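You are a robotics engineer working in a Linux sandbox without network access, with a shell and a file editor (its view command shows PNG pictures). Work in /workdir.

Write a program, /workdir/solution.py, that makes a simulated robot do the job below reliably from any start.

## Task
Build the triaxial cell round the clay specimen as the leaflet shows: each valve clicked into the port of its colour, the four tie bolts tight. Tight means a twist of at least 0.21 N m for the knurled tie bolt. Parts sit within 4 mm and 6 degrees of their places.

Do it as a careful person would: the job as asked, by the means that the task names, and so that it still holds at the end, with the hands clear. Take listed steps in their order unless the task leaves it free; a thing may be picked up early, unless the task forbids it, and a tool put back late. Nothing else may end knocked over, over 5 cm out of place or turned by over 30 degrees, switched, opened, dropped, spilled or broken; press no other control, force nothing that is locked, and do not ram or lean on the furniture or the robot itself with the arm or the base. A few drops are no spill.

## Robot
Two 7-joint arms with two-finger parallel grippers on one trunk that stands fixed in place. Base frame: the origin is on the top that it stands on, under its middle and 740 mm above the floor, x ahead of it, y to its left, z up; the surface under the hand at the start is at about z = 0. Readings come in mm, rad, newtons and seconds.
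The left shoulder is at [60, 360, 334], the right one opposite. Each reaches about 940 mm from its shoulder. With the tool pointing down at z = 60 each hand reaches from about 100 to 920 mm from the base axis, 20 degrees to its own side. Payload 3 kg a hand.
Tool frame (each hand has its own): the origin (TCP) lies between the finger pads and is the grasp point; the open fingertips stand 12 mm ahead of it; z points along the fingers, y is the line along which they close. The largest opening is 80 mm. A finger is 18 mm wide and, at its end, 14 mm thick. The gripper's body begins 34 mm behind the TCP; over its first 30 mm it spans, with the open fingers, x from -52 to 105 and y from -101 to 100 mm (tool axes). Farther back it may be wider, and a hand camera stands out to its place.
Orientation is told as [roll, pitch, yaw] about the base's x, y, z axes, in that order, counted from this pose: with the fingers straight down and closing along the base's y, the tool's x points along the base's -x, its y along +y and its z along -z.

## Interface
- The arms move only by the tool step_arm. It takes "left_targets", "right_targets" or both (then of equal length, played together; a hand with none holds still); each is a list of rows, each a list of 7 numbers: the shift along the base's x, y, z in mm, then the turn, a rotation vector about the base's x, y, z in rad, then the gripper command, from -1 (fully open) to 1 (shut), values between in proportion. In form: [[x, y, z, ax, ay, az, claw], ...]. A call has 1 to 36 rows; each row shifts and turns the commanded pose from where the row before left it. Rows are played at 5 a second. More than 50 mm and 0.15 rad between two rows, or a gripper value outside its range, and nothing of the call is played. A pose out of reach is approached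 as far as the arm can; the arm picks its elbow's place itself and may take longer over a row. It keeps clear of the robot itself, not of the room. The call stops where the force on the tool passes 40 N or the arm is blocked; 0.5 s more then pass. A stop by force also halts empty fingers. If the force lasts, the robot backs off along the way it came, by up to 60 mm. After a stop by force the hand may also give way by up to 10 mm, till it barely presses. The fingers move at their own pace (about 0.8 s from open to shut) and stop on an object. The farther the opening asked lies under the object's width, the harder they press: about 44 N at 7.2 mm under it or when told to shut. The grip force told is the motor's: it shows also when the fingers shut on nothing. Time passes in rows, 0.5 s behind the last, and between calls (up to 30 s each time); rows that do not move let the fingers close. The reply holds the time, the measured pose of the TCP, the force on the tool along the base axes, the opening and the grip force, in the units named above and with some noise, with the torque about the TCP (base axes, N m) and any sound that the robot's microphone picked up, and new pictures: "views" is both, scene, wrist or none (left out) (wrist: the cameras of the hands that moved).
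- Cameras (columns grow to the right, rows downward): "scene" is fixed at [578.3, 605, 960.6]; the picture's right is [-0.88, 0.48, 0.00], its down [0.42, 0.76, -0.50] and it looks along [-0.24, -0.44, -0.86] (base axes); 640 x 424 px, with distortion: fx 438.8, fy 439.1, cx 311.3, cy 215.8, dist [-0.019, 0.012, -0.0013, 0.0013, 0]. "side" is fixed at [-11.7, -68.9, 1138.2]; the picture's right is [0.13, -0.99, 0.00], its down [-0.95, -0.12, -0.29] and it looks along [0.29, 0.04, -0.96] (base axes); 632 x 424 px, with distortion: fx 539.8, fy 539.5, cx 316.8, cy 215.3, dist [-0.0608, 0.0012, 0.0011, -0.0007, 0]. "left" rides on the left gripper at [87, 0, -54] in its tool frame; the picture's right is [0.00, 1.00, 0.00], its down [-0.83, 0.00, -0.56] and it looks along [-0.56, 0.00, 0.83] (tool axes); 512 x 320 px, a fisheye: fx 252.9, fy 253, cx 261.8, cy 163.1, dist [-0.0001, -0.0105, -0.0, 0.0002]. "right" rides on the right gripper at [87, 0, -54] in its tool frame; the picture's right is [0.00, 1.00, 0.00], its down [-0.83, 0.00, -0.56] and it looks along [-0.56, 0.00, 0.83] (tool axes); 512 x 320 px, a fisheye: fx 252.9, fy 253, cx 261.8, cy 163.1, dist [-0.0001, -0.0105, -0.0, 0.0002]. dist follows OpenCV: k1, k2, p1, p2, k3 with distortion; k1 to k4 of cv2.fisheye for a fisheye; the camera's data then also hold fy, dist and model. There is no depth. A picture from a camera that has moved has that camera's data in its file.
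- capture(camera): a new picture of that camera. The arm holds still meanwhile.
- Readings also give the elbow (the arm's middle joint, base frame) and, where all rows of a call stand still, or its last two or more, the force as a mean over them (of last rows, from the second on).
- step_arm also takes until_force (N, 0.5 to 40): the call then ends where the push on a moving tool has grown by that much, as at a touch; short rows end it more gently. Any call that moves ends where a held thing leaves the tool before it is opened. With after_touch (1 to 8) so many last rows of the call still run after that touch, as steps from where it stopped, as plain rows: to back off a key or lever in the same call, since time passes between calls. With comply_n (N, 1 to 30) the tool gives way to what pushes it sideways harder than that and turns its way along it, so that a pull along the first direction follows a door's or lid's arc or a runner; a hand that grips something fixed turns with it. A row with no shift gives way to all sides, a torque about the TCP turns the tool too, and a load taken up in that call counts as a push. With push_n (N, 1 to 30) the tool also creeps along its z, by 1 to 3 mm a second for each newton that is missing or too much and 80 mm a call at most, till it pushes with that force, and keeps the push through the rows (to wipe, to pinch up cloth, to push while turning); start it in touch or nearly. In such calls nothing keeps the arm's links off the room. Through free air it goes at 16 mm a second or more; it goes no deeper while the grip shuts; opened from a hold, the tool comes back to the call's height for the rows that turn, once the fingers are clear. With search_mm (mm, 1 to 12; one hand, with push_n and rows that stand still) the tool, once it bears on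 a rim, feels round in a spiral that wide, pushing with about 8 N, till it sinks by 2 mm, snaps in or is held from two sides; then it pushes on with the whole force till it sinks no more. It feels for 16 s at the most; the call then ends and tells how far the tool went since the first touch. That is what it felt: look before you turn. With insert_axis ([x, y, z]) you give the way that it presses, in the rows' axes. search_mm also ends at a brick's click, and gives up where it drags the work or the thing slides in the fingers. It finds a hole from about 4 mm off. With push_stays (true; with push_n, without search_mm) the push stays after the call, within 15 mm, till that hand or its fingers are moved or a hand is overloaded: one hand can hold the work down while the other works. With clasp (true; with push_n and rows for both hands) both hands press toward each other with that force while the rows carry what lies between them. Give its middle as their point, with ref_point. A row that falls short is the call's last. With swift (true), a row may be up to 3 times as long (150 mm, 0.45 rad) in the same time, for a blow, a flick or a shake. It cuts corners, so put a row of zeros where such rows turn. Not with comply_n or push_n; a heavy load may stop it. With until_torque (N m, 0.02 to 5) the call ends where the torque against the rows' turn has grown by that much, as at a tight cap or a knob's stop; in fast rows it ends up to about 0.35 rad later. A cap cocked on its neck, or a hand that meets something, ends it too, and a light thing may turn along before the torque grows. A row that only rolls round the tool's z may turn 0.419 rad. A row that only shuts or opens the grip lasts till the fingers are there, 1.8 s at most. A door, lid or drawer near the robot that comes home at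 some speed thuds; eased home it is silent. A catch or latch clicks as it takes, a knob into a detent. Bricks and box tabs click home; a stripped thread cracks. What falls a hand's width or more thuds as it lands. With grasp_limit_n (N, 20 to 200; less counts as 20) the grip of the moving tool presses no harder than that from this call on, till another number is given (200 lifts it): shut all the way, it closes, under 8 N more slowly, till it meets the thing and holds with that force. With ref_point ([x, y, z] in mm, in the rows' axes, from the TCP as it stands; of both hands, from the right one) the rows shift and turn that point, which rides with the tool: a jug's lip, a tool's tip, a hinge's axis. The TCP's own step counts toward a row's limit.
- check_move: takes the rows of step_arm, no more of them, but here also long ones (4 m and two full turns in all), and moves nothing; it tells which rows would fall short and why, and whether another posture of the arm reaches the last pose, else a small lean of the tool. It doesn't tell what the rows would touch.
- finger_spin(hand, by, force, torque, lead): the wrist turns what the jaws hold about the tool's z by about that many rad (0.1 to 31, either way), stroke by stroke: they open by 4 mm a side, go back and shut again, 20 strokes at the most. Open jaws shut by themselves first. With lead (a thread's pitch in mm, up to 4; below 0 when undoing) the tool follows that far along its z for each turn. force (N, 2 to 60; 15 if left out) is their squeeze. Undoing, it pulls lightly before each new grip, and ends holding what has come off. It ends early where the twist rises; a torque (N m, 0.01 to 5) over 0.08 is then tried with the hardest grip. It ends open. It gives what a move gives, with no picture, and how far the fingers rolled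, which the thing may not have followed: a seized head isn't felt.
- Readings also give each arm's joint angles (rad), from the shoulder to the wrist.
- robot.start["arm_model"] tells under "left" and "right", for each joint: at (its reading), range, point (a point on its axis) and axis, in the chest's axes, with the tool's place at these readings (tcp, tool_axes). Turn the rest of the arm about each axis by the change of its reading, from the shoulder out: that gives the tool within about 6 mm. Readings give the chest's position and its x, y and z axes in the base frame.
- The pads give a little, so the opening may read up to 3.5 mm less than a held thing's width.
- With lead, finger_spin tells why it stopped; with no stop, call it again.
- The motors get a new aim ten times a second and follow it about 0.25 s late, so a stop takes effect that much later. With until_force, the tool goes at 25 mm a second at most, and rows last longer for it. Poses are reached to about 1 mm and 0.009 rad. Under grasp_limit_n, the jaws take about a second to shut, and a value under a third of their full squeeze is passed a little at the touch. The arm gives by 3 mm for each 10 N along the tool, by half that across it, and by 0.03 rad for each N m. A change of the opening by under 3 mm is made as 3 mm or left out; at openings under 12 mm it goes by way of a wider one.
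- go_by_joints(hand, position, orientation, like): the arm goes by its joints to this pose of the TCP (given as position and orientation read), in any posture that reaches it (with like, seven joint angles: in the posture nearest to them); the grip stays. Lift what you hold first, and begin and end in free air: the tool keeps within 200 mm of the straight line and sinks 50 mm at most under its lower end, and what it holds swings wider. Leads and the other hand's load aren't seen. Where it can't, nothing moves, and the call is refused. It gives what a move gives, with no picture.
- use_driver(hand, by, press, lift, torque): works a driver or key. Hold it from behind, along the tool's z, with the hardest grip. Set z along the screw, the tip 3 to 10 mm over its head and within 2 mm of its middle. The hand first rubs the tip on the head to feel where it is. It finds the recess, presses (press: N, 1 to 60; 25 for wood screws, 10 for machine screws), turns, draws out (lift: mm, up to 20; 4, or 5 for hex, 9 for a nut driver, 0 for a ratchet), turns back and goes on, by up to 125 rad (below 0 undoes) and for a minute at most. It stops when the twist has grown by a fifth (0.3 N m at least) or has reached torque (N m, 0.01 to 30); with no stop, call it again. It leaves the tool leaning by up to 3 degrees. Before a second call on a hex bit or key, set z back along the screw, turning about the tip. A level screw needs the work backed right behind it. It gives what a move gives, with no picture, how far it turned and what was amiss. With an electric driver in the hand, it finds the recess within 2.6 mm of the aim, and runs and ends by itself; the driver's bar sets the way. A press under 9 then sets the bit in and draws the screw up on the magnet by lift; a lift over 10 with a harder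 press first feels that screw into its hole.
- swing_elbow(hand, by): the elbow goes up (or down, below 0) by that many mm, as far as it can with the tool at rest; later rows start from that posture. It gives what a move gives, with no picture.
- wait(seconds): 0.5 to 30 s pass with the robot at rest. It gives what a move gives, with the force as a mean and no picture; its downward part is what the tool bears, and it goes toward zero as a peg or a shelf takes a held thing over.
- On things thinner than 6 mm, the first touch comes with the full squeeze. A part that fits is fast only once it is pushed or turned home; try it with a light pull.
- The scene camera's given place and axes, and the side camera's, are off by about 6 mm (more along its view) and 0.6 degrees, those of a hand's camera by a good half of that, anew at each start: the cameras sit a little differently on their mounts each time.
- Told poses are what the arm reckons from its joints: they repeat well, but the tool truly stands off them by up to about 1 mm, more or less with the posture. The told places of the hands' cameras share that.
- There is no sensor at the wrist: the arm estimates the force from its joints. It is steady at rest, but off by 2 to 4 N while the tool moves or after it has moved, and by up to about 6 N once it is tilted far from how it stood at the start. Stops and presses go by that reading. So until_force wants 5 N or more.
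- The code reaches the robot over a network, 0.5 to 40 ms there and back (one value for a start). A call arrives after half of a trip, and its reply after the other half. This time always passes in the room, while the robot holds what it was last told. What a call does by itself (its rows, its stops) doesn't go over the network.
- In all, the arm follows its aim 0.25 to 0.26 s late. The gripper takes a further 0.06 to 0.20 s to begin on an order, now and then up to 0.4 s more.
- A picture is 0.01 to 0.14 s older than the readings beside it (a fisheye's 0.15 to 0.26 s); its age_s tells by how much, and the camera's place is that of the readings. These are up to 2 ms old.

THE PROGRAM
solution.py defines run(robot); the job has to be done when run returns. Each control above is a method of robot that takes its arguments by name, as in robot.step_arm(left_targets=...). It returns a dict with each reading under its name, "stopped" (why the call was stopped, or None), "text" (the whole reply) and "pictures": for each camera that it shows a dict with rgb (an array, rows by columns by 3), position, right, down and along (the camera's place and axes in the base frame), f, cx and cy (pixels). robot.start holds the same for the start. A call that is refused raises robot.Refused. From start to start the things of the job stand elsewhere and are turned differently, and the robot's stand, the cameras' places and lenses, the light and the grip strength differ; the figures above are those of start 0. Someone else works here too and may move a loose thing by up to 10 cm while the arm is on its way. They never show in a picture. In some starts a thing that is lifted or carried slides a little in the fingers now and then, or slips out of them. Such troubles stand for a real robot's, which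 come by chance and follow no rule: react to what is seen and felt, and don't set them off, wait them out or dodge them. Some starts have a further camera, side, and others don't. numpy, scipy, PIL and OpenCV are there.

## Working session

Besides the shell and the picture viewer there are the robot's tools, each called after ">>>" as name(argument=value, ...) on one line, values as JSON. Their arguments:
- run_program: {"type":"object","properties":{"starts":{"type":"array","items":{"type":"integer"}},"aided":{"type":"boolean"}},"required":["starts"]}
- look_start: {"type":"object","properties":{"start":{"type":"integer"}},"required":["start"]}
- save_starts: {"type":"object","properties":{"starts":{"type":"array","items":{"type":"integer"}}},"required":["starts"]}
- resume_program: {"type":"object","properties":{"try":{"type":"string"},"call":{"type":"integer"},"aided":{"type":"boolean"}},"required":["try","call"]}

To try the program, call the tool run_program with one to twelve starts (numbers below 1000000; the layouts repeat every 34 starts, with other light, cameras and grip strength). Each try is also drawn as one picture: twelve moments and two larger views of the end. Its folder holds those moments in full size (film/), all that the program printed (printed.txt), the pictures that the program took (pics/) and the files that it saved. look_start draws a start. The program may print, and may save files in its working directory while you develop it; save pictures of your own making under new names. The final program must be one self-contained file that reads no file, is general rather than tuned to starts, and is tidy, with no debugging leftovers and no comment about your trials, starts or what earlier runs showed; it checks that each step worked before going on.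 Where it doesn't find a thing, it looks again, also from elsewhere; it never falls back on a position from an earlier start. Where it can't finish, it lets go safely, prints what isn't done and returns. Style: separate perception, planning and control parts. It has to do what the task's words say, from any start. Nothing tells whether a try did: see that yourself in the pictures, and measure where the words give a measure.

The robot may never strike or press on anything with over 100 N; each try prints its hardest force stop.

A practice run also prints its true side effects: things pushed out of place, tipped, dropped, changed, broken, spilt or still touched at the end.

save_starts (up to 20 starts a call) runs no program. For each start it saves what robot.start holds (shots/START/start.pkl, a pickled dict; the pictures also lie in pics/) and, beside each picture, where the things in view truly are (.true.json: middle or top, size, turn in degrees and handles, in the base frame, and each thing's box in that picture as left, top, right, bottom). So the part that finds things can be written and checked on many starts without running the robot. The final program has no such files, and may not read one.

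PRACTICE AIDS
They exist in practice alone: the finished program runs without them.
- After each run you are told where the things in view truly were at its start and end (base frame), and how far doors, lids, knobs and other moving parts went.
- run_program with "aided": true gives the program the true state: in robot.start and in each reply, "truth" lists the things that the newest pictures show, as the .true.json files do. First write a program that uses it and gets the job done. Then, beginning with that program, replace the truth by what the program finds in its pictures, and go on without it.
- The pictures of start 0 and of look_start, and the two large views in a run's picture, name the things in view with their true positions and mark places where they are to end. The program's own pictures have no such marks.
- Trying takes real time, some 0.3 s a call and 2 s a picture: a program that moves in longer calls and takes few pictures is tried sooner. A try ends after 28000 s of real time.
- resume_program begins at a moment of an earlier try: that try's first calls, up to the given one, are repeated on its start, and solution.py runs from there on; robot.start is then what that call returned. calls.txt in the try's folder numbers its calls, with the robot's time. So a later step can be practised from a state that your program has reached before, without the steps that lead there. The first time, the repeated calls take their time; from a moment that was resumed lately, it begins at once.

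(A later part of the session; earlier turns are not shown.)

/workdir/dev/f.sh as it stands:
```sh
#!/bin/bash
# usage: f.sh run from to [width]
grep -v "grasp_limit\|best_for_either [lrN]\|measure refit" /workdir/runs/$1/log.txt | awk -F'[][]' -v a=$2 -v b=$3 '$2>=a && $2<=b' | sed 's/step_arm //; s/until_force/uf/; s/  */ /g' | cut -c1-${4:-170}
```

```bash
cd /workdir; ./build.sh dev/hooks.py tmp/x.py; cat src/k_steps.py
```

```text
2844 solution.py
# Where each stacked part's underside comes to rest, and the height that it must clear to get there.
SEATS = {"ring": (22.0, 44), "stone 1": (44.0, 44), "specimen": (50.4, 50.4), "stone 2": (126.4, 126.4),
         "cap": (132.8, 132.8), "chamber": (27.0, 154), "plate": (161.0, 167)}
PLATE_TOP = SEATS["plate"][0] + PLATE_FACE
BUSH_TOP = 207.0
VALVE_SEAT = 12.0
THREAD_START, NEARLY_HOME, THREAD_END = 19.3, 12.7, 11.5
LEAD = 1.25 / (2 * np.pi)
FIRST_TURN, LAST_PULL, AT_ONCE = 1.2, 0.7, 0.6
PISTON_SEAT = 148.5
ANVIL_SOCKET = 11.5
PATIENCE = 6000.0


class Builder(Workshop):
    """The steps of the leaflet."""

    def __init__(self, robot):
        super().__init__(robot)
        self.snug = set()
        self.attempt = 0

    # ---- setting a part on the cell ----

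    def refit(self, view, name):
        """The pose of a part of the cell, brought up to date if there is a view."""
        if view:
            self.locate(view, self.landmark)
            if self.landmark == "plate":
                base = measure([self.of(view, "base")], "base", self.things["base"], vec(1, 1, 0, 0, 0, 0.01), reach=3)
                if base.quality > 0.7 and base.seen > 60:
                    self.things["base"] = base.pose
        return self.things[name]

    def seat_on(self, name, height, point=(0, 0, 0)):
        """A seat is a function from a view, or None, to a point and the direction up from it."""
        return lambda view: (vec(self.refit(view, name)(point)[:2], height), EZ)

    def setting_plan(self, arm, name, held, seat, depth):
        """A plan for setting a held part on its seat, from well above what lies depth above that; or None."""
        beneath = [part for part in ["base"] + self.fitted if kind_of(part) not in ("valve", "bolt")]
        yaw = self.things["base"].yaw if name == "plate" else None
        options = setting_options(held, seat(None)[0], depth + 35, yaw, FIRST_TURN if name in BOLTS else 0.0)
        return self.best_plan([arm], options, beneath + [name], GRIPS[kind_of(name)].width)

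    def fetch(self, name, seat, depth):
        """Gets a part into a hand that has room to set it on its seat; returns that arm."""
        grip = GRIPS[kind_of(name)]
        held = Pose.tool([0, grip.offset, grip.height]).inverse()
        self.able = [arm for arm in self.arms if self.setting_plan(arm, name, held, seat, depth)] or self.arms
        return self.take(name)

    def bring(self, arm, seat, depth):
        """Carries the load to above its seat, and returns the tool pose that sets it there."""
        for _ in range(3):
            plan = self.setting_plan(arm, arm.load, arm.held, seat, depth)
            if plan is None:
                raise Trouble(f"the {arm.hand} hand has no room to fit the {arm.load}")
            self.enter(plan)
            tool = self.aim(arm, plan.option.way[-2], seat)
            change = plan.option.way[-2].twist_to(tool)
            if norm(change[:3]) < 12 and norm(change[3:]) < 0.2:
                return tool
        raise Trouble(f"the {arm.load} does not come to its place")

    def aim(self, arm, tool, seat):
        """Corrects a tool pose for setting the load on its seat, by a picture of both."""
        view = self.rig.look(arm)
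        self.check_load(arm, view)
        point, axis = seat(view)
        return aligned(tool, arm.held, point, axis, self.things["base"].yaw if arm.load == "plate" else None)

    def hover(self, arm, seat, depth):
        """Brings the load to just above what lies depth above its seat; returns the seated tool pose."""
        first = self.bring(arm, seat, depth)
        self.approach(arm, first, first.R @ arm.held.axis, depth + 8)
        tool = self.aim(arm, first, seat)
        if norm(tool.p - first.p) > 12:
            raise Trouble(f"the {arm.load} or its place has moved")
        return tool

    def dab(self, arm, tool, sink, pivot=0.0):
        """Dabs round an opening with the load's end until that sinks in; returns how far off it went in.

        At the tool pose the end is thought to be level with the opening's rim.  Once in, it sinks
        freely by sink.  With a pivot, the load is not shifted but swung about a point that far up it.
        """
        end, up = tool(arm.held.p), tool.R @ arm.held.axis
        axes = np.array([np.cross(tool.R[:, 1], up), tool.R[:, 1], up])
        spread = vec(0.7 + norm(arm.held.p) / 250, 1.2 if pivot else 0.7) * (1 + self.attempt / 3)
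        rim, touches = -0.5, []
        for _ in range(25):
            offset = likeliest_spot([t[:2] for t in touches if t[2] > rim - sink / 2], spread) @ axes[:2]
            trial = swung(tool, end + pivot * up, end, offset) if pivot else tool.shifted(offset)
            above = trial.shifted((rim + (3 if touches else 4.5)) * up)
            if pivot:
                arm.glide(above, 40)
            arm.settle(above, 0.5, pivot)
            self.lower(arm, trial.shifted((rim - sink - 1) * up), along=pivot)
            touch = axes @ (arm.pose(arm.held.p) - end)
            if touch[2] < rim - sink / 2:
                return touch[:2] @ axes[:2]
            rim = max(rim, touch[2])
            touches.append(touch)
            arm.glide(arm.pose.shifted((rim + 3 - touch[2]) * up), 20)
        raise Trouble(f"the {arm.load} does not find its way in")

    def thread(self, arm, seat, depth, sink):
        """Feeds the load's end into an opening that lies depth above its seat; returns the seated tool pose."""
        tool = self.hover(arm, seat, depth)
        return tool.shifted(self.dab(arm, tool.shifted(depth * tool.R @ arm.held.axis), sink))

    def gauge(self, arm, tool, doubt, along=0.0):
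        """Learns by a touch how far a rod hangs out of the fingers; returns by how much more than was thought.

        At the tool pose its end is thought, to within doubt, to rest on a face.
        """
        arm.glide(tool.shifted(doubt * EZ), 30)
        more = self.lower(arm, tool, 7, beyond=doubt, along=along) + 0.5
        if more < 2 - doubt:
            raise Trouble(f"the {arm.load} meets nothing beside its hole")
        arm.held = arm.held.shifted(-more * arm.held.axis)
        arm.glide(arm.pose.shifted(4 * EZ), 20)
        return more

    def start_rod(self, arm, seat, depth, sink):
        """Starts a long rod into its hole in the plate and stands it straight; returns the seated tool pose.

        Where its end goes in tells how it hangs in the fingers.
        """
        tool = self.hover(arm, seat, depth + 6)
        point, up, closing = tool(arm.held.p), tool.R @ arm.held.axis, tool.R[:, 1]
        inward = heading(bearing(self.things["plate"].p - point))
        tool = tool.shifted(self.gauge(arm, tool.shifted(depth * up + 11 * inward), 14) * up)
        offset = 0.8 * self.dab(arm, tool.shifted(depth * up), sink)
        aside = closing * dot(offset, closing)
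        arm.held = tool.inverse() * swung(tool * arm.held, tool.p, point, aside - offset)
        tool = aligned(tool, arm.held, point + aside, up)
        arm.settle(tool.shifted(dot(arm.pose.p - tool.p, up) * up))
        return tool

    def press(self, arm, tool, most, is_home):
        """Pushes the load down by short steps until it is home or the push has grown by most; tells which."""
        unloaded = arm.force[2]
        for _ in range(14):
            if is_home() or arm.force[2] - unloaded > most or arm.shift(vec(0.6 * (tool.p - arm.pose.p)[:2], -1.8, 0, 0, 0), 10):
                break
        return is_home()

    def release(self, arm, height):
        """Lets go of a part that is fitted at that height."""
        name, pose = arm.load, self.let_go(arm)
        self.things[name] = Pose.flat(vec(pose.p[:2], height), pose.yaw)
        self.fitted.append(name)
        self.leave(arm)

    def inspect(self, name, arm, allowed):
        """Makes sure that a part sits on the cell's axis; if not, it counts as not fitted.

        The first look is taken by the arm that has just set it there, if there is one.
        """
        view = arm and self.rig.look(arm)
        for yaw in (0.0, 2.1, None):
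            if view:
                if name != "plate":
                    self.refit(view, name)
                fit = measure_around([self.of(view, name)], name, self.things[name])
                if fit.quality > look_of(name).least - 0.05:
                    break
            if yaw is None:
                self.fitted.remove(name)
                self.lost[name] = self.things[name]
                raise Trouble(f"the {name} is not on the cell")
            view = self.view_from(self.things[name].p, 260, yaw)
        self.things[name] = fit.pose
        marks = BOLT_HOLES if name == "plate" else np.zeros((1, 3))
        off = cdist(fit.pose(marks)[:, :2], self.things["base"](marks)[:, :2]).min(1).max()
        if off > min(allowed + 0.5 * self.attempt, 3.5):
            self.fitted.remove(name)
            raise Trouble(f"the {name} sits {off:.1f} mm off")

    # ---- the steps ----

    def fit_valve(self, name):
        if name in self.fitted:
            return
        seat, depth = self.seat_on("base", VALVE_SEAT, PORTS[VALVES.index(name)]), DECK + 0.6 - VALVE_SEAT
        arm = self.fetch(name, seat, depth)
        self.rig.sounds.clear()
        tool = self.thread(arm, seat, depth, 2.9)
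        if not self.press(arm, tool, 29, lambda: any("snap" in sound for sound in self.rig.sounds)):
            raise Trouble(f"the {name} does not click")
        self.release(arm, VALVE_SEAT)

    def fit_valves(self):
        """Fits the valves, each time the one that is easiest to grasp."""
        failures = {name: 0 for name in VALVES if name not in self.fitted}
        while failures:
            costs = {name: self.cost_of(name, self.things[name], arms=self.arms) for name in failures if name in self.things}
            name = min(failures, key=lambda name: 100 * failures[name] + min(costs.get(name, 50), 50))
            try:
                self.persist(self.fit_valve, name, attempts=3)
                del failures[name]
            except Trouble:
                failures[name] += 1
                self.empty_hands()
                if failures[name] == 3:
                    raise

    def stack(self, name):
        arm = None
        if name not in self.fitted:
            height, clears = SEATS[name]
            let_go_at = SPIGOT_TOP + 0.7 if name == "ring" else height
            seat = self.seat_on("chamber" if name == "plate" else "base", let_go_at)
            arm = self.fetch(name, seat, clears - let_go_at)
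            tool = self.hover(arm, seat, clears - let_go_at)
            for level in sorted({clears - let_go_at + 3.5, 12 if name == "chamber" else 3.5}, reverse=True):
                if self.lower(arm, tool.shifted(level * EZ), 8 if level > 4 else 6, speed=25 if name == "chamber" else 8) > 3:
                    raise Trouble(f"something is in the way of the {name}")
                arm.settle(tool.shifted(level * EZ), 0.5)
            if self.lower(arm, tool, beyond=0 if name == "ring" else 1.5) > 2.5:
                raise Trouble(f"the {name} does not go down to its seat")
            self.release(arm, height)
        self.inspect(name, arm, 3.0 if name == "ring" else 2.0)

    def bolt_seat(self, name):
        """The line from a bolt's threaded hole in the base through the plate's hole above it."""
        def seat(view):
            above = self.refit(view, "plate")(BOLT_HOLES + PLATE_FACE * EZ)
            thread = self.things["base"](BOLT_HOLES[BOLTS.index(name)] + THREAD_START * EZ)
            return thread, unit(above[norm(above - thread).argmin()] - thread)
        return seat

    def catch_thread(self, arm, tool):
        """Feels for the base's hole with a bolt that runs through the plate, and gives it a first turn.

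        At the tool pose its end is thought to be at the hole's mouth.
        """
        end, up, pivot = tool(arm.held.p), tool.R @ arm.held.axis, PLATE_TOP - 5 - DECK
        beside = swung(tool, end + pivot * up, end, 3.5 * tool.R[:, 1])
        tool = tool.shifted(self.gauge(arm, beside, 7, pivot) * up)
        self.dab(arm, tool, DECK - THREAD_START - 0.3, pivot)
        arm.shift(vec(-up, 0, 0, 0), 10)
        arm.roll(FIRST_TURN, 0.3)

    def insert_bolt(self, name):
        """Feeds a bolt through the plate and starts it in its thread, which a light pull proves."""
        if name in self.fitted:
            return
        seat, depth = self.bolt_seat(name), PLATE_TOP - THREAD_START
        arm = self.fetch(name, seat, depth + 6)
        tool = self.start_rod(arm, seat, depth, 8.0)
        up = tool.R @ arm.held.axis
        for height in np.linspace(depth - 10, 10, 4)[1:]:
            if self.lower(arm, tool.shifted(height * up), 10, speed=25, along=depth - height) > 3:
                raise Trouble(f"the {name} sticks in the plate")
        try:
            self.catch_thread(arm, tool.shifted((DECK - THREAD_START) * up))
        except Trouble as trouble:
            print(f"Trouble: {trouble}.")
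        if not arm.is_held_down():
            arm.glide(tool.shifted(10 * up), 20)
            raise Trouble(f"the {name} has not caught its thread")
        arm.way_out = WayOut(arm.pose.p + HOVER * EZ, EZ)
        self.release(arm, THREAD_START - FIRST_TURN * LEAD)

    def head_of(self, name, view=None):
        """Where a bolt in the cell is to be gripped."""
        foot, up = self.bolt_seat(name)(view)
        return vec((foot + up * (PLATE_TOP - THREAD_START))[:2], self.things[name].p[2] + GRIPS["bolt"].height)

    def sink(self, name, by):
        """Notes that a bolt has gone down by that much."""
        bolt = self.things[name]
        self.things[name] = bolt.shifted(-min(by, bolt.p[2] - THREAD_END) * EZ)

    def strokes(self, name, angles):
        """Grips a bolt's head again and again; yields the arm and the angle that it may turn by each time."""
        grip, head = GRIPS["bolt"], self.head_of(name)
        plan = self.best_plan(self.arms, winding_options(head, angles), [name])
        if plan is None:
            raise Trouble(f"no hand has room to turn the {name}")
        arm = self.enter(plan)
        aimed = plan.option.way[-2].shifted(self.head_of(name, self.rig.look(arm)) - head)

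        def tool():
            return Pose(vec(aimed.p[:2], self.things[name].p[2] + grip.height), aimed.R)

        self.approach(arm, tool(), guarded=22)
        arm.way_out = WayOut(plan.option.way[-1].p, EZ)
        for _ in range(int(7 * np.pi / plan.option.note.angle) + 9):
            self.grasp(arm, name, Pose(tool().p - grip.height * EZ), grip)
            arm.load = None
            yield arm, plan.option.note.angle
            arm.set_opening(grip.release)
            arm.roll(-arm.rolled_since(aimed))
            arm.settle(tool())
        raise Trouble(f"the {name} turns and turns without getting tight")

    def take_hand_off(self, arm):
        arm.set_opening(arm.grip.release)
        self.leave(arm)

    def run_down(self, name):
        """Screws a bolt nearly home."""
        for arm, stroke in self.strokes(name, (4.4, 3.2, 2.0, 1.2)):
            to_go = (self.things[name].p[2] - NEARLY_HOME) / LEAD
            stroke = np.clip(to_go, 0.3, stroke)
            arm.shift(vec(0, 0, -0.7, 0, 0, 0), 10)
            if arm.roll(stroke):
                raise Trouble(f"the {name} does not turn")
            self.sink(name, stroke * LEAD)
            if to_go - stroke < 0.3:
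                return self.take_hand_off(arm)

    def draw_tight(self, name):
        """Turns a bolt until it resists two new grips at once, so that the fingers slip on it.

        That takes well over the twist asked for.  Returns the angle that it turned without resisting.
        """
        given, firm = 0.0, 0
        for arm, stroke in self.strokes(name, (2.0, 1.2) if name in self.snug else (3.8, 2.6, 2.0, 1.2)):
            turned, resisted = arm.wind(stroke - LAST_PULL, 0.12)
            if resisted:
                arm.roll(LAST_PULL, 0.12)
            self.sink(name, turned * LEAD)
            given, firm = given + turned, firm + 1 if resisted and turned < AT_ONCE else 0
            if firm == 2:
                self.snug.add(name)
                self.take_hand_off(arm)
                return given

    def tighten(self):
        """Runs the bolts down and draws them tight crosswise, round by round, until none gives any more."""
        for name in BOLTS:
            self.persist(self.run_down, name, attempts=4)
        for _ in range(5):
            if max([self.persist(self.draw_tight, name, attempts=4) for name in BOLTS]) < 2 * AT_ONCE:
                return
        print("The bolts still gave a little in the last round.")

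    def fit_piston(self, name):
        """Pushes the piston through the bush, in which it rubs, down into the cap's recess."""
        if name in self.fitted:
            return
        seat, depth = self.seat_on("plate", PISTON_SEAT), BUSH_TOP - PISTON_SEAT
        arm = self.fetch(name, seat, depth + 6)
        tool = self.start_rod(arm, seat, depth, 5.0)
        for height in (38, 20, 9):
            if arm.shift(vec(arm.way_to(tool.shifted(height * EZ), depth - height - 20), 0, 0, 0), 15):
                raise Trouble("the piston sticks in the bush")
        self.lower(arm, tool, 6, beyond=6, speed=5)
        for _ in range(2):
            if arm.pose.p[2] > tool.p[2] + 1:
                arm.stir(2.0, arm.pose.p[2] - tool.p[2])
        if arm.pose.p[2] > tool.p[2] + 3:
            raise Trouble("the piston does not reach the cap's recess")
        self.release(arm, (arm.pose * arm.held).p[2])

    def fit_anvil(self, name):
        arm = None
        if name not in self.fitted:
            height = self.things["piston"].p[2] + TURNED["piston"][0][2] - ANVIL_SOCKET
            seat = self.seat_on("plate", height)
            arm = self.fetch(name, seat, ANVIL_SOCKET)
            tool = self.thread(arm, seat, ANVIL_SOCKET, 5.5)
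            self.press(arm, tool, 12, lambda: arm.pose.p[2] < tool.p[2] + 1.8)
            if arm.pose.p[2] > tool.p[2] + 3:
                raise Trouble("the anvil does not go down on the piston")
            self.release(arm, height)
        self.inspect(name, arm, 3.0)

    # ---- the whole ----

    def persist(self, step, *arguments, attempts=6):
        """Does a step; after a trouble it puts things right and tries again."""
        for self.attempt in range(attempts):
            try:
                if self.attempt:
                    self.recover()
                return step(*arguments)
            except Trouble as trouble:
                print(f"Trouble: {trouble}.")
                if self.attempt == attempts - 1 or self.rig.reply["clock"] > PATIENCE:
                    raise

    def empty_hands(self):
        """Gets the hands out of the work, and puts down on the table what they hold."""
        self.lost.clear()
        self.recover()
        for arm in self.arms:
            if arm.load:
                self.set_aside(arm)

    def stand_back(self):
        self.empty_hands()
        for arm in self.arms:
            self.park(arm)

    def steps(self):
        """The leaflet's steps in their order, each with its title."""
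        def tried(step, *arguments):
            return lambda: self.persist(step, *arguments)

        return [("finding the parts", tried(self.get_bearings)), ("valves", self.fit_valves),
                *[(name, tried(self.stack, name)) for name in SEATS],
                *[(name, tried(self.insert_bolt, name)) for name in BOLTS], ("tightening", self.tighten),
                ("piston", tried(self.fit_piston, "piston")), ("anvil", tried(self.fit_anvil, "anvil"))]


def run(robot):
    job = Builder(robot)
    steps = job.steps()
    try:
        while steps:
            steps[0][1]()
            steps.pop(0)
        print("The cell is built.")
    except Exception as error:
        print(f"Stopped: {error}. Not done:", ", ".join(title for title, _ in steps))
    try:
        job.persist(job.stand_back, attempts=3)
    except Trouble:
        print("The arms could not be taken back to their places of rest.")
```

>>> run_program(starts=[0,4,7,12,25,24], aided=true)

```text
start 0: the program ran to its end; ended at 2067 s after 1587 calls; force stops 0; side effects: none; picture: runs/038_start0/film.png
truly, at the start (base frame, mm): cell base middle [312.0, 41.0, 22.0], turned 92.0 degrees; porous stone middle [258.0, 288.0, 20.0], turned -94.0 degrees; porous stone middle [253.0, 218.0, 20.0], turned -94.0 degrees; clay specimen middle [13.0, 217.0, 38.0], turned 38.0 degrees; specimen top cap middle [485.0, 466.0, 11.0], turned -168.0 degrees; seal ring middle [265.0, 382.0, 20.0], turned -94.0 degrees; clear chamber middle [392.0, 354.0, 70.0], turned -70.0 degrees; top plate middle [399.0, -118.0, 23.0], turned -88.0 degrees; loading piston middle [253.0, -305.0, 64.0], turned -92.0 degrees; piston anvil middle [426.0, -206.0, 11.0], turned -95.0 degrees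; red valve middle [164.0, -286.0, 9.0], turned -72.0 degrees; blue valve middle [469.0, 92.0, 9.0], turned 80.0 degrees; green valve middle [296.0, -385.0, 9.0], turned -49.0 degrees; yellow valve middle [499.0, -2.0, 9.0], turned -63.0 degrees; knurled tie bolt middle [303.0, -307.0, 102.0], turned -92.0 degrees; knurled tie bolt middle [353.0, -308.0, 102.0], turned -92.0 degrees
truly, at the end (base frame, mm): cell base middle [309.0, 40.0, 22.0], turned 91.0 degrees; clay specimen middle [285.0, 40.0, 88.0], turned -81.0 degrees; seal ring middle [286.0, 40.0, 24.0], turned 99.0 degrees; clear chamber middle [285.0, 41.0, 97.0], turned -146.0 degrees; top plate middle [285.0, 40.0, 184.0], turned -89.0 degrees; loading piston middle [285.0, 40.0, 206.0], turned -108.0 degrees; piston anvil middle [285.0, 40.0, 263.0], turned -50.0 degrees; red valve middle [378.0, -16.0, 35.0], turned -127.0 degrees; blue valve middle [378.0, 22.0, 35.0], turned 180.0 degrees; green valve middle [377.0, 60.0, 35.0], turned -133.0 degrees; yellow valve middle [377.0, 98.0, 35.0], turned 164.0 degrees; knurled tie bolt middle [330.0, -3.0, 107.0], turned -94.0 degrees; knurled tie bolt middle [241.0, 84.0, 107.0], turned -10.0 degrees; knurled tie bolt middle [329.0, 85.0, 107.0], turned 51.0 degrees; knurled tie bolt middle [242.0, -4.0, 107.0], turned -126.0 degrees

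start 4: the program ran to its end; ended at 1011 s after 717 calls; force stops 0; side effects: none; picture: runs/038_start4/film.png
truly, at the start (base frame, mm): cell base middle [214.0, 153.0, 22.0], turned -97.0 degrees; porous stone middle [230.0, 423.0, 20.0], turned -106.0 degrees; porous stone middle [210.0, 356.0, 20.0], turned -106.0 degrees; clay specimen middle [23.0, 105.0, 38.0], turned -13.0 degrees; specimen top cap middle [372.0, 269.0, 11.0], turned 173.0 degrees; seal ring middle [257.0, 514.0, 20.0], turned -106.0 degrees; clear chamber middle [424.0, 564.0, 70.0], turned 128.0 degrees; top plate middle [326.0, -15.0, 23.0], turned -92.0 degrees; loading piston middle [139.0, -201.0, 64.0], turned -93.0 degrees; piston anvil middle [59.0, -137.0, 11.0], turned -133.0 degrees; red valve middle [206.0, -289.0, 9.0], turned -84.0 degrees; blue valve middle [84.0, 115.0, 9.0], turned 137.0 degrees; green valve middle [359.0, 119.0, 9.0], turned 7.0 degrees; yellow valve middle [271.0, -122.0, 9.0], turned 144.0 degrees; knurled tie bolt middle [189.0, -203.0, 102.0], turned -93.0 degrees; knurled tie bolt middle [239.0, -206.0, 102.0], turned -93.0 degrees
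truly, at the end (base frame, mm): cell base middle [214.0, 153.0, 22.0], turned -97.0 degrees; clay specimen middle [237.0, 151.0, 88.0], turned -43.0 degrees; seal ring middle [237.0, 150.0, 25.0], turned 133.0 degrees; clear chamber middle [238.0, 150.0, 97.0], turned 98.0 degrees; top plate middle [237.0, 151.0, 184.0], turned -97.0 degrees; loading piston middle [139.0, -201.0, 64.0], turned -93.0 degrees; piston anvil middle [59.0, -137.0, 11.0], turned -133.0 degrees; red valve middle [153.0, 218.0, 35.0], turned 97.0 degrees; blue valve middle [148.0, 180.0, 35.0], turned -88.0 degrees; green valve middle [144.0, 142.0, 35.0], turned -179.0 degrees; yellow valve middle [140.0, 105.0, 35.0], turned -117.0 degrees; knurled tie bolt middle [189.0, -203.0, 102.0], turned -93.0 degrees; knurled tie bolt middle [239.0, -206.0, 102.0], turned -93.0 degrees; knurled tie bolt middle [289.0, -208.0, 102.0], turned -93.0 degrees; knurled tie bolt middle [486.0, -291.0, 9.0], turned -147.0 degrees

start 7: the program ran to its end; ended at 2097 s after 1539 calls; force stops 1, the hardest at 71 N; side effects: none; picture: runs/038_start7/film.png
truly, at the start (base frame, mm): cell base middle [408.0, 158.0, 22.0], turned -77.0 degrees; porous stone middle [282.0, 405.0, 20.0], turned -81.0 degrees; porous stone middle [294.0, 335.0, 20.0], turned -81.0 degrees; clay specimen middle [179.0, 351.0, 38.0], turned 8.0 degrees; specimen top cap middle [431.0, 555.0, 11.0], turned 160.0 degrees; seal ring middle [267.0, 498.0, 20.0], turned -81.0 degrees; clear chamber middle [455.0, 367.0, 70.0], turned -156.0 degrees; top plate middle [410.0, -50.0, 23.0], turned -99.0 degrees; loading piston middle [207.0, -235.0, 64.0], turned -105.0 degrees; piston anvil middle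 [418.0, -164.0, 11.0], turned 86.0 degrees; red valve middle [210.0, 253.0, 9.0], turned 139.0 degrees; blue valve middle [264.0, 193.0, 9.0], turned 130.0 degrees; green valve middle [481.0, -278.0, 9.0], turned -117.0 degrees; yellow valve middle [531.0, -101.0, 9.0], turned -61.0 degrees; knurled tie bolt middle [256.0, -248.0, 102.0], turned -105.0 degrees; knurled tie bolt middle [304.0, -260.0, 102.0], turned -105.0 degrees
truly, at the end (base frame, mm): cell base middle [406.0, 160.0, 22.0], turned -78.0 degrees; seal ring middle [429.0, 166.0, 24.0], turned 99.0 degrees; clear chamber middle [429.0, 165.0, 97.0], turned 157.0 degrees; top plate middle [430.0, 165.0, 184.0], turned -78.0 degrees; loading piston middle [259.0, 97.0, 58.0], turned -64.0 degrees; piston anvil middle [418.0, -164.0, 11.0], turned 86.0 degrees; red valve middle [328.0, 202.0, 35.0], turned -148.0 degrees; blue valve middle [335.0, 165.0, 35.0], turned -106.0 degrees; green valve middle [343.0, 128.0, 35.0], turned -61.0 degrees; yellow valve middle [351.0, 91.0, 35.0], turned 167.0 degrees; knurled tie bolt middle [395.0, 113.0, 107.0], turned -160.0 degrees; knurled tie bolt middle [464.0, 217.0, 107.0], turned -81.0 degrees; knurled tie bolt middle [377.0, 199.0, 107.0], turned -123.0 degrees; knurled tie bolt middle [481.0, 131.0, 107.0], turned 80.0 degrees

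start 12: the program ran to its end; ended at 2058 s after 1538 calls; force stops 0; side effects: none; picture: runs/038_start12/film.png
truly, at the start (base frame, mm): cell base middle [369.0, 27.0, 22.0], turned -91.0 degrees; porous stone middle [233.0, 267.0, 20.0], turned -79.0 degrees; porous stone middle [246.0, 198.0, 20.0], turned -79.0 degrees; clay specimen middle [341.0, 146.0, 38.0], turned -85.0 degrees; specimen top cap middle [431.0, 350.0, 11.0], turned -98.0 degrees; seal ring middle [215.0, 360.0, 20.0], turned -79.0 degrees; clear chamber middle [473.0, 244.0, 70.0], turned -93.0 degrees; top plate middle [430.0, -195.0, 23.0], turned -120.0 degrees; loading piston middle [308.0, -412.0, 64.0], turned -75.0 degrees; piston anvil middle [281.0, -210.0, 11.0], turned -136.0 degrees; red valve middle [259.0, 9.0, 9.0], turned 40.0 degrees; blue valve middle [177.0, -385.0, 9.0], turned -2.0 degrees; green valve middle [169.0, 1.0, 9.0], turned -157.0 degrees; yellow valve middle [196.0, -75.0, 9.0], turned 165.0 degrees; knurled tie bolt middle [357.0, -399.0, 102.0], turned -75.0 degrees; knurled tie bolt middle [405.0, -386.0, 102.0], turned -75.0 degrees
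truly, at the end (base frame, mm): cell base middle [367.0, 29.0, 22.0], turned -93.0 degrees; porous stone middle [391.0, 27.0, 129.0], turned -111.0 degrees; porous stone middle [390.0, 27.0, 47.0], turned -126.0 degrees; clay specimen middle [391.0, 27.0, 88.0], turned -102.0 degrees; seal ring middle [391.0, 27.0, 24.0], turned 40.0 degrees; clear chamber middle [391.0, 28.0, 97.0], turned -110.0 degrees; top plate middle [391.0, 27.0, 184.0], turned -93.0 degrees; loading piston middle [391.0, 27.0, 206.0], turned -92.0 degrees; piston anvil middle [392.0, 27.0, 262.0], turned -91.0 degrees; red valve middle [302.0, 89.0, 35.0], turned 116.0 degrees; blue valve middle [300.0, 51.0, 35.0], turned 133.0 degrees; green valve middle [298.0, 13.0, 35.0], turned -68.0 degrees; yellow valve middle [296.0, -25.0, 35.0], turned 69.0 degrees; knurled tie bolt middle [433.0, -19.0, 107.0], turned 87.0 degrees; knurled tie bolt middle [437.0, 69.0, 107.0], turned 97.0 degrees; knurled tie bolt middle [345.0, -14.0, 107.0], turned 11.0 degrees

start 25: the program ran to its end; ended at 1942 s after 1527 calls; force stops 1, the hardest at 40 N; side effects: none; picture: runs/038_start25/film.png
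truly, at the start (base frame, mm): cell base middle [351.0, -133.0, 22.0], turned -93.0 degrees; porous stone middle [245.0, 65.0, 20.0], turned -91.0 degrees; porous stone middle [244.0, -5.0, 20.0], turned -91.0 degrees; clay specimen middle [65.0, 78.0, 38.0], turned -36.0 degrees; specimen top cap middle [351.0, 226.0, 11.0], turned -104.0 degrees; seal ring middle [247.0, 160.0, 20.0], turned -91.0 degrees; clear chamber middle [427.0, 82.0, 70.0], turned -2.0 degrees; top plate middle [365.0, -303.0, 23.0], turned 87.0 degrees; loading piston middle [315.0, -584.0, 64.0], turned -77.0 degrees; piston anvil middle [186.0, -295.0, 11.0], turned -5.0 degrees; red valve middle [141.0, -448.0, 9.0], turned -85.0 degrees; blue valve middle [208.0, -137.0, 9.0], turned 65.0 degrees; green valve middle [323.0, -431.0, 9.0], turned -71.0 degrees; yellow valve middle [473.0, -261.0, 9.0], turned -69.0 degrees; knurled tie bolt middle [364.0, -573.0, 102.0], turned -77.0 degrees; knurled tie bolt middle [413.0, -561.0, 102.0], turned -77.0 degrees
truly, at the end (base frame, mm): cell base middle [347.0, -134.0, 22.0], turned -96.0 degrees; porous stone middle [372.0, -139.0, 47.0], turned -139.0 degrees; porous stone middle [372.0, -136.0, 129.0], turned -124.0 degrees; clay specimen middle [372.0, -137.0, 88.0], turned -84.0 degrees; specimen top cap middle [373.0, -137.0, 143.0], turned -152.0 degrees; seal ring middle [372.0, -137.0, 24.0], turned -95.0 degrees; clear chamber middle [371.0, -138.0, 97.0], turned -5.0 degrees; top plate middle [371.0, -137.0, 184.0], turned 83.0 degrees; loading piston middle [371.0, -136.0, 206.0], turned -49.0 degrees; piston anvil middle [372.0, -135.0, 262.0], turned -35.0 degrees; red valve middle [286.0, -70.0, 35.0], turned -54.0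 degrees; blue valve middle [282.0, -108.0, 35.0], turned 162.0 degrees; green valve middle [278.0, -145.0, 35.0], turned -108.0 degrees; yellow valve middle [274.0, -183.0, 35.0], turned -170.0 degrees; knurled tie bolt middle [420.0, -98.0, 107.0], turned 6.0 degrees; knurled tie bolt middle [323.0, -176.0, 107.0], turned -28.0 degrees

start 24: the program ran to its end; ended at 1984 s after 1437 calls; force stops 2, the hardest at 40 N; side effects: none; picture: runs/038_start24/film.png
truly, at the start (base frame, mm): cell base middle [267.0, 140.0, 22.0], turned 97.0 degrees; porous stone middle [233.0, 386.0, 20.0], turned -71.0 degrees; porous stone middle [255.0, 319.0, 20.0], turned -71.0 degrees; clay specimen middle [433.0, 1.0, 38.0], turned -29.0 degrees; specimen top cap middle [377.0, 289.0, 11.0], turned 118.0 degrees; seal ring middle [202.0, 476.0, 20.0], turned -71.0 degrees; clear chamber middle [412.0, 615.0, 70.0], turned -45.0 degrees; top plate middle [460.0, 135.0, 23.0], turned 95.0 degrees; loading piston middle [215.0, -231.0, 64.0], turned -98.0 degrees; piston anvil middle [307.0, -140.0, 11.0], turned 55.0 degrees; red valve middle [483.0, -91.0, 9.0], turned 23.0 degrees; blue valve middle [494.0, -172.0, 9.0], turned 78.0 degrees; green valve middle [350.0, -84.0, 9.0], turned -50.0 degrees; yellow valve middle [147.0, -31.0, 9.0], turned 159.0 degrees; knurled tie bolt middle [264.0, -238.0, 102.0], turned -98.0 degrees; knurled tie bolt middle [314.0, -245.0, 102.0], turned -98.0 degrees
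truly, at the end (base frame, mm): cell base middle [265.0, 137.0, 22.0], turned 96.0 degrees; clay specimen middle [241.0, 134.0, 88.0], turned -30.0 degrees; seal ring middle [241.0, 134.0, 24.0], turned -129.0 degrees; clear chamber middle [241.0, 134.0, 97.0], turned -89.0 degrees; top plate middle [241.0, 135.0, 184.0], turned 96.0 degrees; loading piston middle [241.0, 135.0, 206.0], turned -22.0 degrees; piston anvil middle [241.0, 135.0, 262.0], turned 11.0 degrees; red valve middle [338.0, 88.0, 35.0], turned 168.0 degrees; blue valve middle [334.0, 125.0, 35.0], turned 102.0 degrees; green valve middle [330.0, 163.0, 35.0], turned 163.0 degrees; yellow valve middle [326.0, 201.0, 35.0], turned 148.0 degrees; knurled tie bolt middle [201.0, 87.0, 107.0], turned -44.0 degrees; knurled tie bolt middle [280.0, 183.0, 107.0], turned -21.0 degrees; knurled tie bolt middle [289.0, 96.0, 107.0], turned -117.0 degrees; knurled tie bolt middle [192.0, 174.0, 107.0], turned 10.0 degrees
```

```bash
cd /workdir; cat dev/sum.sh; dev/sum.sh 038
```

```text
#!/bin/bash
for d in /workdir/runs/$1_start${2:-*}; do echo "--- $(basename $d) $(grep -E '\] real' $d/log.txt)"; grep -E '>> |Error|Budget' $d/log.txt | sed 's/; the commanded pose.*//; s/Trouble: //; s/ >> / /' | cut -c1-${W:-130} | head -${N:-14}; done
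--- 038_start0 [2067.5] real 2256 cpu 232
[ 781.6] the right hand was stopped: stopped in row 5 (right hand): the held thing left the tool
[ 881.1] the right hand was stopped: stopped in row 5 (right hand): the held thing left the tool
[2060.7] The cell is built.
--- 038_start12 [2058.0] real 2334 cpu 276
[ 212.5] the left hand was stopped: stopped in row 4 (left hand): the held thing left the tool
[1129.2] the right hand was stopped: stopped in row 5 (right hand): the held thing left the tool
[2050.5] The cell is built.
--- 038_start24 [1984.2] real 2307 cpu 252
[1741.6] the left hand was stopped: stopped in row 5 (left hand): the held thing left the tool
[1774.1] the right hand has no room.
[1793.1] the right hand has no room.
[1973.8] The cell is built.
--- 038_start25 [1941.8] real 2320 cpu 217
[ 288.4] the left hand was stopped: stopped in row 4 (left hand): the held thing left the tool
[ 495.7] the right hand was stopped: stopped in row 4 (right hand): the held thing left the tool
[ 541.0] go_by_joints was refused: it found no way there; nothing moved.
[ 871.1] the left hand was stopped: stopped in row 5 (left hand): the held thing left the tool
[1932.0] The cell is built.
--- 038_start4 [1011.1] real 1044 cpu 221
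[ 977.5] the left hand has no room to fit the bolt 1.
[ 979.5] the left hand has no room to fit the bolt 1.
[ 983.0] the left hand has no room to fit the bolt 1.
[ 986.3] the left hand has no room to fit the bolt 1.
[ 989.6] the left hand has no room to fit the bolt 1.
[ 993.7] the left hand has no room to fit the bolt 1.
[ 993.7] Stopped: the left hand has no room to fit the bolt 1. Not done: bolt 1, bolt 2, bolt 3, bolt 4, tightening, piston, anvil
--- 038_start7 [2096.9] real 2735 cpu 223
[1047.3] the right hand was stopped: stopped in row 1 (right hand): the force on the tool passed its limit at 71 N (the readings a
[1049.8] the bolt 2 has not caught its thread.
[1894.5] the piston does not reach the cap's recess.
[1928.9] the piston does not reach the cap's recess.
[1964.7] the piston does not reach the cap's recess.
[1998.6] the piston does not reach the cap's recess.
[2034.8] the piston does not reach the cap's recess.
[2071.0] the piston does not reach the cap's recess.
[2071.0] Stopped: the piston does not reach the cap's recess. Not done: piston, anvil
```

```bash
cd /workdir; dev/f.sh 038_start7 1020 1056 230; echo; dev/f.sh 038_start7 1850 1935 230
```

```text
[1020.8] {'uf': 10} R p=[485.7, 133.4, 306.7] F=[1.9, -0.8, -1.0] Tz=0.05 w=27.9 g=44.0 
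[1020.8] lower short -0.5 end off [ 0.2 0.3 -0.5] end [484.2 132.9 121.9]
[1023.3] {'uf': 10} R p=[486.1, 133.5, 260.6] F=[2.0, -1.3, -0.6] Tz=0.17 w=27.9 g=44.2 
[1023.3] lower short -0.1 end off [ 1. 0.7 -0.1] end [484.6 133. 75.8]
[1025.8] {'uf': 10} R p=[484.3, 132.7, 215.1] F=[1.1, -1.0, -0.6] Tz=0.05 w=27.9 g=44.4 
[1025.8] lower short 1.0 end off [-0.4 0.3 1. ] end [482.8 132.2 30.3]
[1029.0] {'uf': 7} R p=[485.4, 135.0, 203.1] F=[1.1, 0.5, 2.6] Tz=-0.05 w=27.9 g=43.9 @ 9 (right hand): touch
[1029.0] lower short -3.7 end off [-0.5 1.4 -3.7] end [482.6 129.7 18.4]
[1029.7] gauge -3.2 held [ -0.59 -2.03 181.61]
[1033.9] {'uf': 6.0} R p=[485.2, 132.0, 202.9] F=[1.1, -0.1, -1.0] Tz=0.1 w=27.9 g=44.6 @ 4 (right hand): touch
[1033.9] lower short 3.2 end off [ 0.1 -0.6 3.2] end [483.2 131.1 21.3]
[1038.7] {'uf': 6.0} R p=[485.0, 132.7, 204.7] F=[1.2, 0.1, -0.2] Tz=0.03 w=27.7 g=44.2 @ 3 (right hand): touch
[1038.7] lower short 5.0 end off [ 0.1 -0.5 5. ] end [482.8 131.8 23.1]
[1041.6] {'uf': 6.0} R p=[484.5, 133.0, 203.9] F=[1.4, -0.9, 1.3] Tz=-0.05 w=27.7 g=44.2 @ 4 (right hand): touch
[1041.6] lower short 2.6 end off [ 0.1 -0.2 2.6] end [484.3 131.6 22.3]
[1045.7] {'uf': 6.0} R p=[485.2, 133.0, 204.1] F=[2.5, 0.0, 4.9] Tz=-0.01 w=27.5 g=43.9 
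[1045.7] lower short 2.8 end off [0.3 1.2 2.8] end [483.3 134.1 22.5]
[1047.3] {} R p=[485.0, 133.6, 206.8] F=[2.3, -1.1, 1.8] Tz=0.11 w=27.5 g=43.8 @ 1 (right hand): the force on the tool passed its limit at 71 N (the readings are from after the stop); the commanded pose is now the measured one
[1047.3] >> Trouble: the right hand was stopped: stopped in row 1 (right hand): the force on the tool passed its limit at 71 N (the readings are from after the stop); the commanded pose is now the measured one.
[1049.0] {'uf': 6.0} R p=[485.1, 132.6, 216.4] F=[2.1, -1.2, -0.7] Tz=0.05 w=27.5 g=44.3 
[1049.0] is_held_down False
[1049.8] >> Trouble: the bolt 2 has not caught its thread.
[1049.8] == recover
[1054.7] == insert_bolt bolt 2

[1853.2] around piston #125 q0.70 n66 moved [ 0.1 -1.2 0. ] err [ 1. 0.9 -0.5] tilt 0.0/0
[1853.2] reach_for piston grasps left cost 0.9 own 0.0 park -1.9 able ['left', 'right']
[1857.8] {'uf': 9} L p=[208.0, -233.7, 112.2] F=[-2.3, -1.6, 1.4] Tz=0.23 w=27.7 g=0.1 
[1865.1] held piston #126 q0.93 n82 moved [-0.02 -0.01 -0.03 -0.07 0. 0. ] err [-0.4 0.6 0.2] tilt 0.3/0 before err [-0.4 0.7 0.1] tilt 0.2/0
[1865.1] around plate #126 q0.71 n160 moved [-0.4 1.5 0. ] err [-0.3 1.1 0. ] tilt 0.0/0 yaw 0.3
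[1868.7] held piston #127 q0.83 n83 moved [ 0. -0. 0. -0.04 -0. 0. ] err [-0. 1.4 0.1] tilt 0.3/0 before err [0. 1.4 0.1] tilt 0.3/0
[1868.7] around plate #127 q0.70 n165 moved [0. 0. 0.] err [-0.3 1.1 0. ] tilt 0.0/0 yaw 0.1
[1872.7] {'uf': 7} L p=[441.5, 166.8, 313.1] F=[-0.8, -0.8, 0.1] Tz=0.15 w=12.0 g=44.2 @ 12 (left hand): touch
[1872.7] lower short -0.1 end off [ 1. 0.4 -0.1] end [441.7 166.4 206.9]
[1873.4] gauge 0.4 held [ 0.06 -0.01 106.6 ]
[1876.3] {'uf': 6.0} L p=[429.4, 166.6, 308.0] F=[-0.8, -1.5, -0.8] Tz=0.19 w=12.0 g=43.8 
[1876.3] lower short 0.9 end off [-0.1 0.1 0.9] end [429.6 166.1 201.4]
[1876.3] dab in at [-0.08 0.06 0. ]
[1883.5] {'uf': 6} L p=[429.1, 166.8, 259.4] F=[0.2, -5.8, 0.0] Tz=0.11 w=11.8 g=44.3 @ 8 (left hand): touch
[1883.5] lower short 4.3 end off [ 0.2 -0.4 4.3] end [429.8 165.6 152.8]
[1894.5] >> Trouble: the piston does not reach the cap's recess.
[1894.5] == recover
[1898.9] == fit_piston piston
[1901.1] held piston #128 q0.85 n82 moved [-0.03 0.44 -0.03 -0.14 0. -0. ] err [-0.5 1.5 -0.7] tilt 0.2/1 before err [-0.8 1.6 -0.7] tilt 0.1/1
[1901.1] around plate #128 q0.71 n157 moved [-0.3 0.1 0. ] err [-0.6 1.1 0. ] tilt 0.0/0 yaw 0.7
[1903.1] held piston #129 q0.72 n82 moved [-0.03 -0.08 -0.02 -0.03 -0. 0. ] err [-0.7 2.2 -0.1] tilt 0.2/1 before err [-0.5 2.2 -0.1] tilt 0.2/1
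[1903.1] around plate #129 q0.69 n162 moved [ 0.1 -0.2 0. ] err [-0.5 0.9 0. ] tilt 0.0/0 yaw -0.2
[1907.0] {'uf': 7} L p=[440.5, 166.3, 313.1] F=[-2.1, -1.3, 0.9] Tz=0.1 w=11.8 g=43.9 @ 12 (left hand): touch
[1907.0] lower short -0.5 end off [ 0.1 0.3 -0.5] end [440.6 166.3 206.5]
[1907.7] gauge 0.0 held [ -0.05 0.35 106.6 ]
[1910.7] {'uf': 6.0} L p=[429.6, 166.7, 307.7] F=[0.3, -1.3, -7.7] Tz=0.08 w=11.8 g=43.5 @ 7 (left hand): touch
[1910.7] lower short 0.6 end off [0.4 1.5 0.6] end [430. 167.4 201.1]
[1910.7] dab in at [ 0.44 1.46 -0. ]
[1917.9] {'uf': 6} L p=[429.4, 166.8, 259.5] F=[1.3, -3.4, -2.6] Tz=0.14 w=11.8 g=44.4 @ 7 (left hand): touch
[1917.9] lower short 4.4 end off [ 0.2 -0.9 4.4] end [430.1 165. 152.9]
[1928.9] >> Trouble: the piston does not reach the cap's recess.
[1928.9] == recover
[1933.3] == fit_piston piston
```

```bash
cd /workdir; cat src/h_ctrl.py
```

```text
# ============================================================================
# Control
# ============================================================================

class Trouble(Exception):
    """A step did not go as planned; it can be tried again."""


class Arm:
    """One arm with its gripper and camera."""

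    OPEN = 80.0

    def __init__(self, rig, hand):
        self.rig, self.robot, self.hand = rig, rig.robot, hand
        self.chain = Chain(rig.robot.start, hand)
        self.eye = Eye()
        if hand in rig.robot.start["pictures"]:
            self.eye.note(self.pose, rig.robot.start["pictures"][hand])
        self.asked_opening = self.OPEN
        self.load = self.held = self.grip = None
        self.way_out = None
        self.shunned = []

    def reading(self, name):
        return np.array(self.rig.reply[f"{self.hand}_{name}"], float)

    @property
    def q(self):
        return self.reading("joint angles")

    @property
    def pose(self):
        return Pose(self.reading("position"), Rotation.from_euler("xyz", self.reading("orientation")).as_matrix() @ TOOL_DOWN)

    @property
    def opening(self):
        return float(self.reading("width"))

    @property
    def force(self):
        return self.reading("wrist_force")

    @property
    def holds(self):
        return self.load is not None and self.opening > 0.45 * self.grip.width

    def carried(self, opening=None, load=True):
        """Spheres round all that rides with the tool."""
        parts = [self.chain.hand, finger_spheres(self.opening if opening is None else opening)]
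        if load and self.load:
            parts.append(load_spheres(self.load, self.held))
        return np.vstack(parts)

    def spheres(self, q=None, load=True):
        """Spheres round the whole arm, as it stands or in posture q."""
        carried = self.carried(load=load)
        centres = self.chain.spheres(self.q if q is None else q, carried)
        return np.c_[centres, vec(self.chain.links[:, 3], carried[:, 3])]

    def call(self, control, **arguments):
        try:
            self.rig.reply = getattr(self.robot, control)(**arguments)
        except self.robot.Refused as refusal:
            raise Trouble(f"{control} was refused: {refusal}") from None
        self.rig.sounds += [line for line in self.rig.reply["text"].splitlines() if line.startswith("heard")]
        return self.rig.reply

    def play(self, twists, **options):
        """Plays rows; returns why they were stopped, or None."""
        rows = [[*map(float, twist), 1 - 2 * self.asked_opening / self.OPEN] for twist in twists]
        for first in range(0, len(rows), 36):
            reply = self.call("step_arm", **{f"{self.hand}_targets": rows[first:first + 36]}, **options)
            if reply["stopped"]:
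                return reply["stopped"]
        return None

    def shift(self, twist, speed, **options):
        count = int(np.ceil(max(norm(twist[:3]) / (speed / 5), norm(twist[3:]) / 0.1, 1)))
        return self.play([twist / count] * count, **options)

    def glide(self, pose, speed=100.0, **options):
        """A straight move that is meant to meet nothing.  After a push, the first try falls short."""
        for _ in range(2):
            stopped = self.shift(self.pose.twist_to(pose), speed, **options)
            if stopped:
                raise Trouble(f"the {self.hand} hand was stopped: {stopped}")
            if norm(self.pose.p - pose.p) < 5:
                return
        raise Trouble(f"the {self.hand} hand does not get there")

    def way_to(self, pose, along=0.0):
        """The shift that a point that far up the load, or else the TCP, has to make to get to a tool pose."""
        point = self.held(along * EZ) if self.load else np.zeros(3)
        return pose(point) - self.pose(point)

    def settle(self, pose, within=0.7, along=0.0):
        """Trims the tool's pose, which a single move reaches to about 1 mm."""
        for _ in range(3):
            way = self.way_to(pose, along)
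            if norm(self.pose.twist_to(pose)[3:]) > 0.011:
                self.glide(pose, 40)
            elif norm(way) > within:
                self.glide(self.pose.shifted(way), 40)

    def feel(self, by, force=6.0, speed=10.0):
        """Moves until the tool is pushed back with that force; tells whether it was."""
        return self.shift(vec(by, 0, 0, 0), speed, until_force=force) is not None

    def set_opening(self, opening, force=None):
        self.asked_opening = float(np.clip(opening, 0, self.OPEN))
        self.play([np.zeros(6)], **({} if force is None else {"grasp_limit_n": force}))

    def is_held_down(self):
        """Tells by light pulls whether the thing in the jaws is fast; if it is not, it ends a little higher."""
        top = self.pose.p[2] + 8
        for _ in range(3):
            height = self.pose.p[2]
            if not self.feel((top + 3 - height) * EZ):
                return False
            if self.pose.p[2] - height < 2.5:
                break
        return True

    def stir(self, radius, down):
        """Goes down by that much, and twice round a small circle there."""
        path = np.vstack([np.zeros(3), circle(radius, -down), circle(radius, -down), -down * EZ])
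        self.play([vec(step, 0, 0, 0) for step in np.diff(path, axis=0)])

    def roll(self, angle, step=0.4, **options):
        """Turns about the tool's own axis, clockwise as seen from the wrist."""
        count = int(np.ceil(abs(angle) / step))
        return self.play([vec(0, 0, 0, self.pose.axis * angle / count)] * count, **options)

    def rolled_since(self, pose):
        """How far the upright tool has turned clockwise from that pose."""
        return (pose.yaw - self.pose.yaw + 0.3) % (2 * np.pi) - 0.3

    def wind(self, angle, step):
        """Turns what the jaws hold, unless it resists; returns how far it went and whether it did resist."""
        start = self.pose
        stopped = self.roll(angle, step, until_torque=0.3)
        if stopped and "torque" not in stopped:
            raise Trouble(f"the {self.hand} hand was stopped in a turn: {stopped}")
        return self.rolled_since(start), stopped is not None

    def rest(self, seconds=0.5):
        self.call("wait", seconds=seconds)

    def go_to_posture(self, q, halvings=4):
        """A straight joint move.  One that is refused is made in halves, a short one by rows."""
        pose = self.chain.pose(q)
        try:
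            reply = self.call("go_by_joints", hand=self.hand, position=pose.p.tolist(),
                              orientation=Rotation.from_matrix(pose.R @ TOOL_DOWN).as_euler("xyz").tolist(),
                              like=self.chain.to_ask_for(q).tolist())
        except Trouble:
            if np.abs(q - self.q).max() < 0.12:
                return self.glide(pose)
            if not halvings:
                raise
            self.go_to_posture((self.q + q) / 2, halvings - 1)
            return self.go_to_posture(q, halvings - 1)
        if reply["stopped"]:
            raise Trouble(f"the {self.hand} arm was stopped on its way: {reply['stopped']}")

    def distance_from(self, q):
        """How far any part of the arm is from where it would be in posture q."""
        here, there = self.chain.spheres(np.array([self.q, q]), self.chain.hand)
        return norm(here - there).max()


class Rig:
    """Both arms, and what is known of the things around them."""

    def __init__(self, robot):
        self.robot, self.reply = robot, robot.start
        self.arms = {hand: Arm(self, hand) for hand in ("left", "right")}
        self.things = {}
        self.sounds = []
        self.rng = np.random.default_rng(0)

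    def other(self, arm):
        return self.arms["right" if arm.hand == "left" else "left"]

    def room(self, arm, without=(), other_q=None):
        other = self.other(arm)
        spheres = other.spheres(other_q, other.load not in without)
        return Room(arm.chain, other.chain, spheres, solids_of(self.things, without), arm.shunned)

    def look(self, arm):
        """A picture from an arm's camera, taken at rest."""
        arm.rest()
        picture = self.robot.capture(camera=arm.hand)["pictures"][arm.hand]
        arm.eye.note(arm.pose, picture)
        links = arm.spheres()[np.flatnonzero(arm.chain.link_of < 4)]
        view = View(picture, arm.eye, arm.opening, np.vstack([links, self.other(arm).spheres(load=False)]))
        return view.behind(MAST + [s for a in self.arms.values() for s in robot_solids(a.chain)])

    def travel(self, arm, goal):
        """Takes an arm to a posture through free air."""
        for _ in range(4):
            if arm.distance_from(goal) < 3:
                return
            path = Router(self.room(arm), arm.q, goal, arm.carried(), arm.load is not None, self.rng).route()
            if path is None:
                raise Trouble(f"no way for the {arm.hand} arm")
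            for leg in [leg for a, b in zip([arm.q] + path, path) for leg in legs(arm.chain, a, b)]:
                arm.go_to_posture(leg)
                if arm.distance_from(leg) > 30:
                    break
            else:
                return
        raise Trouble(f"the {arm.hand} arm does not take the planned posture")
```

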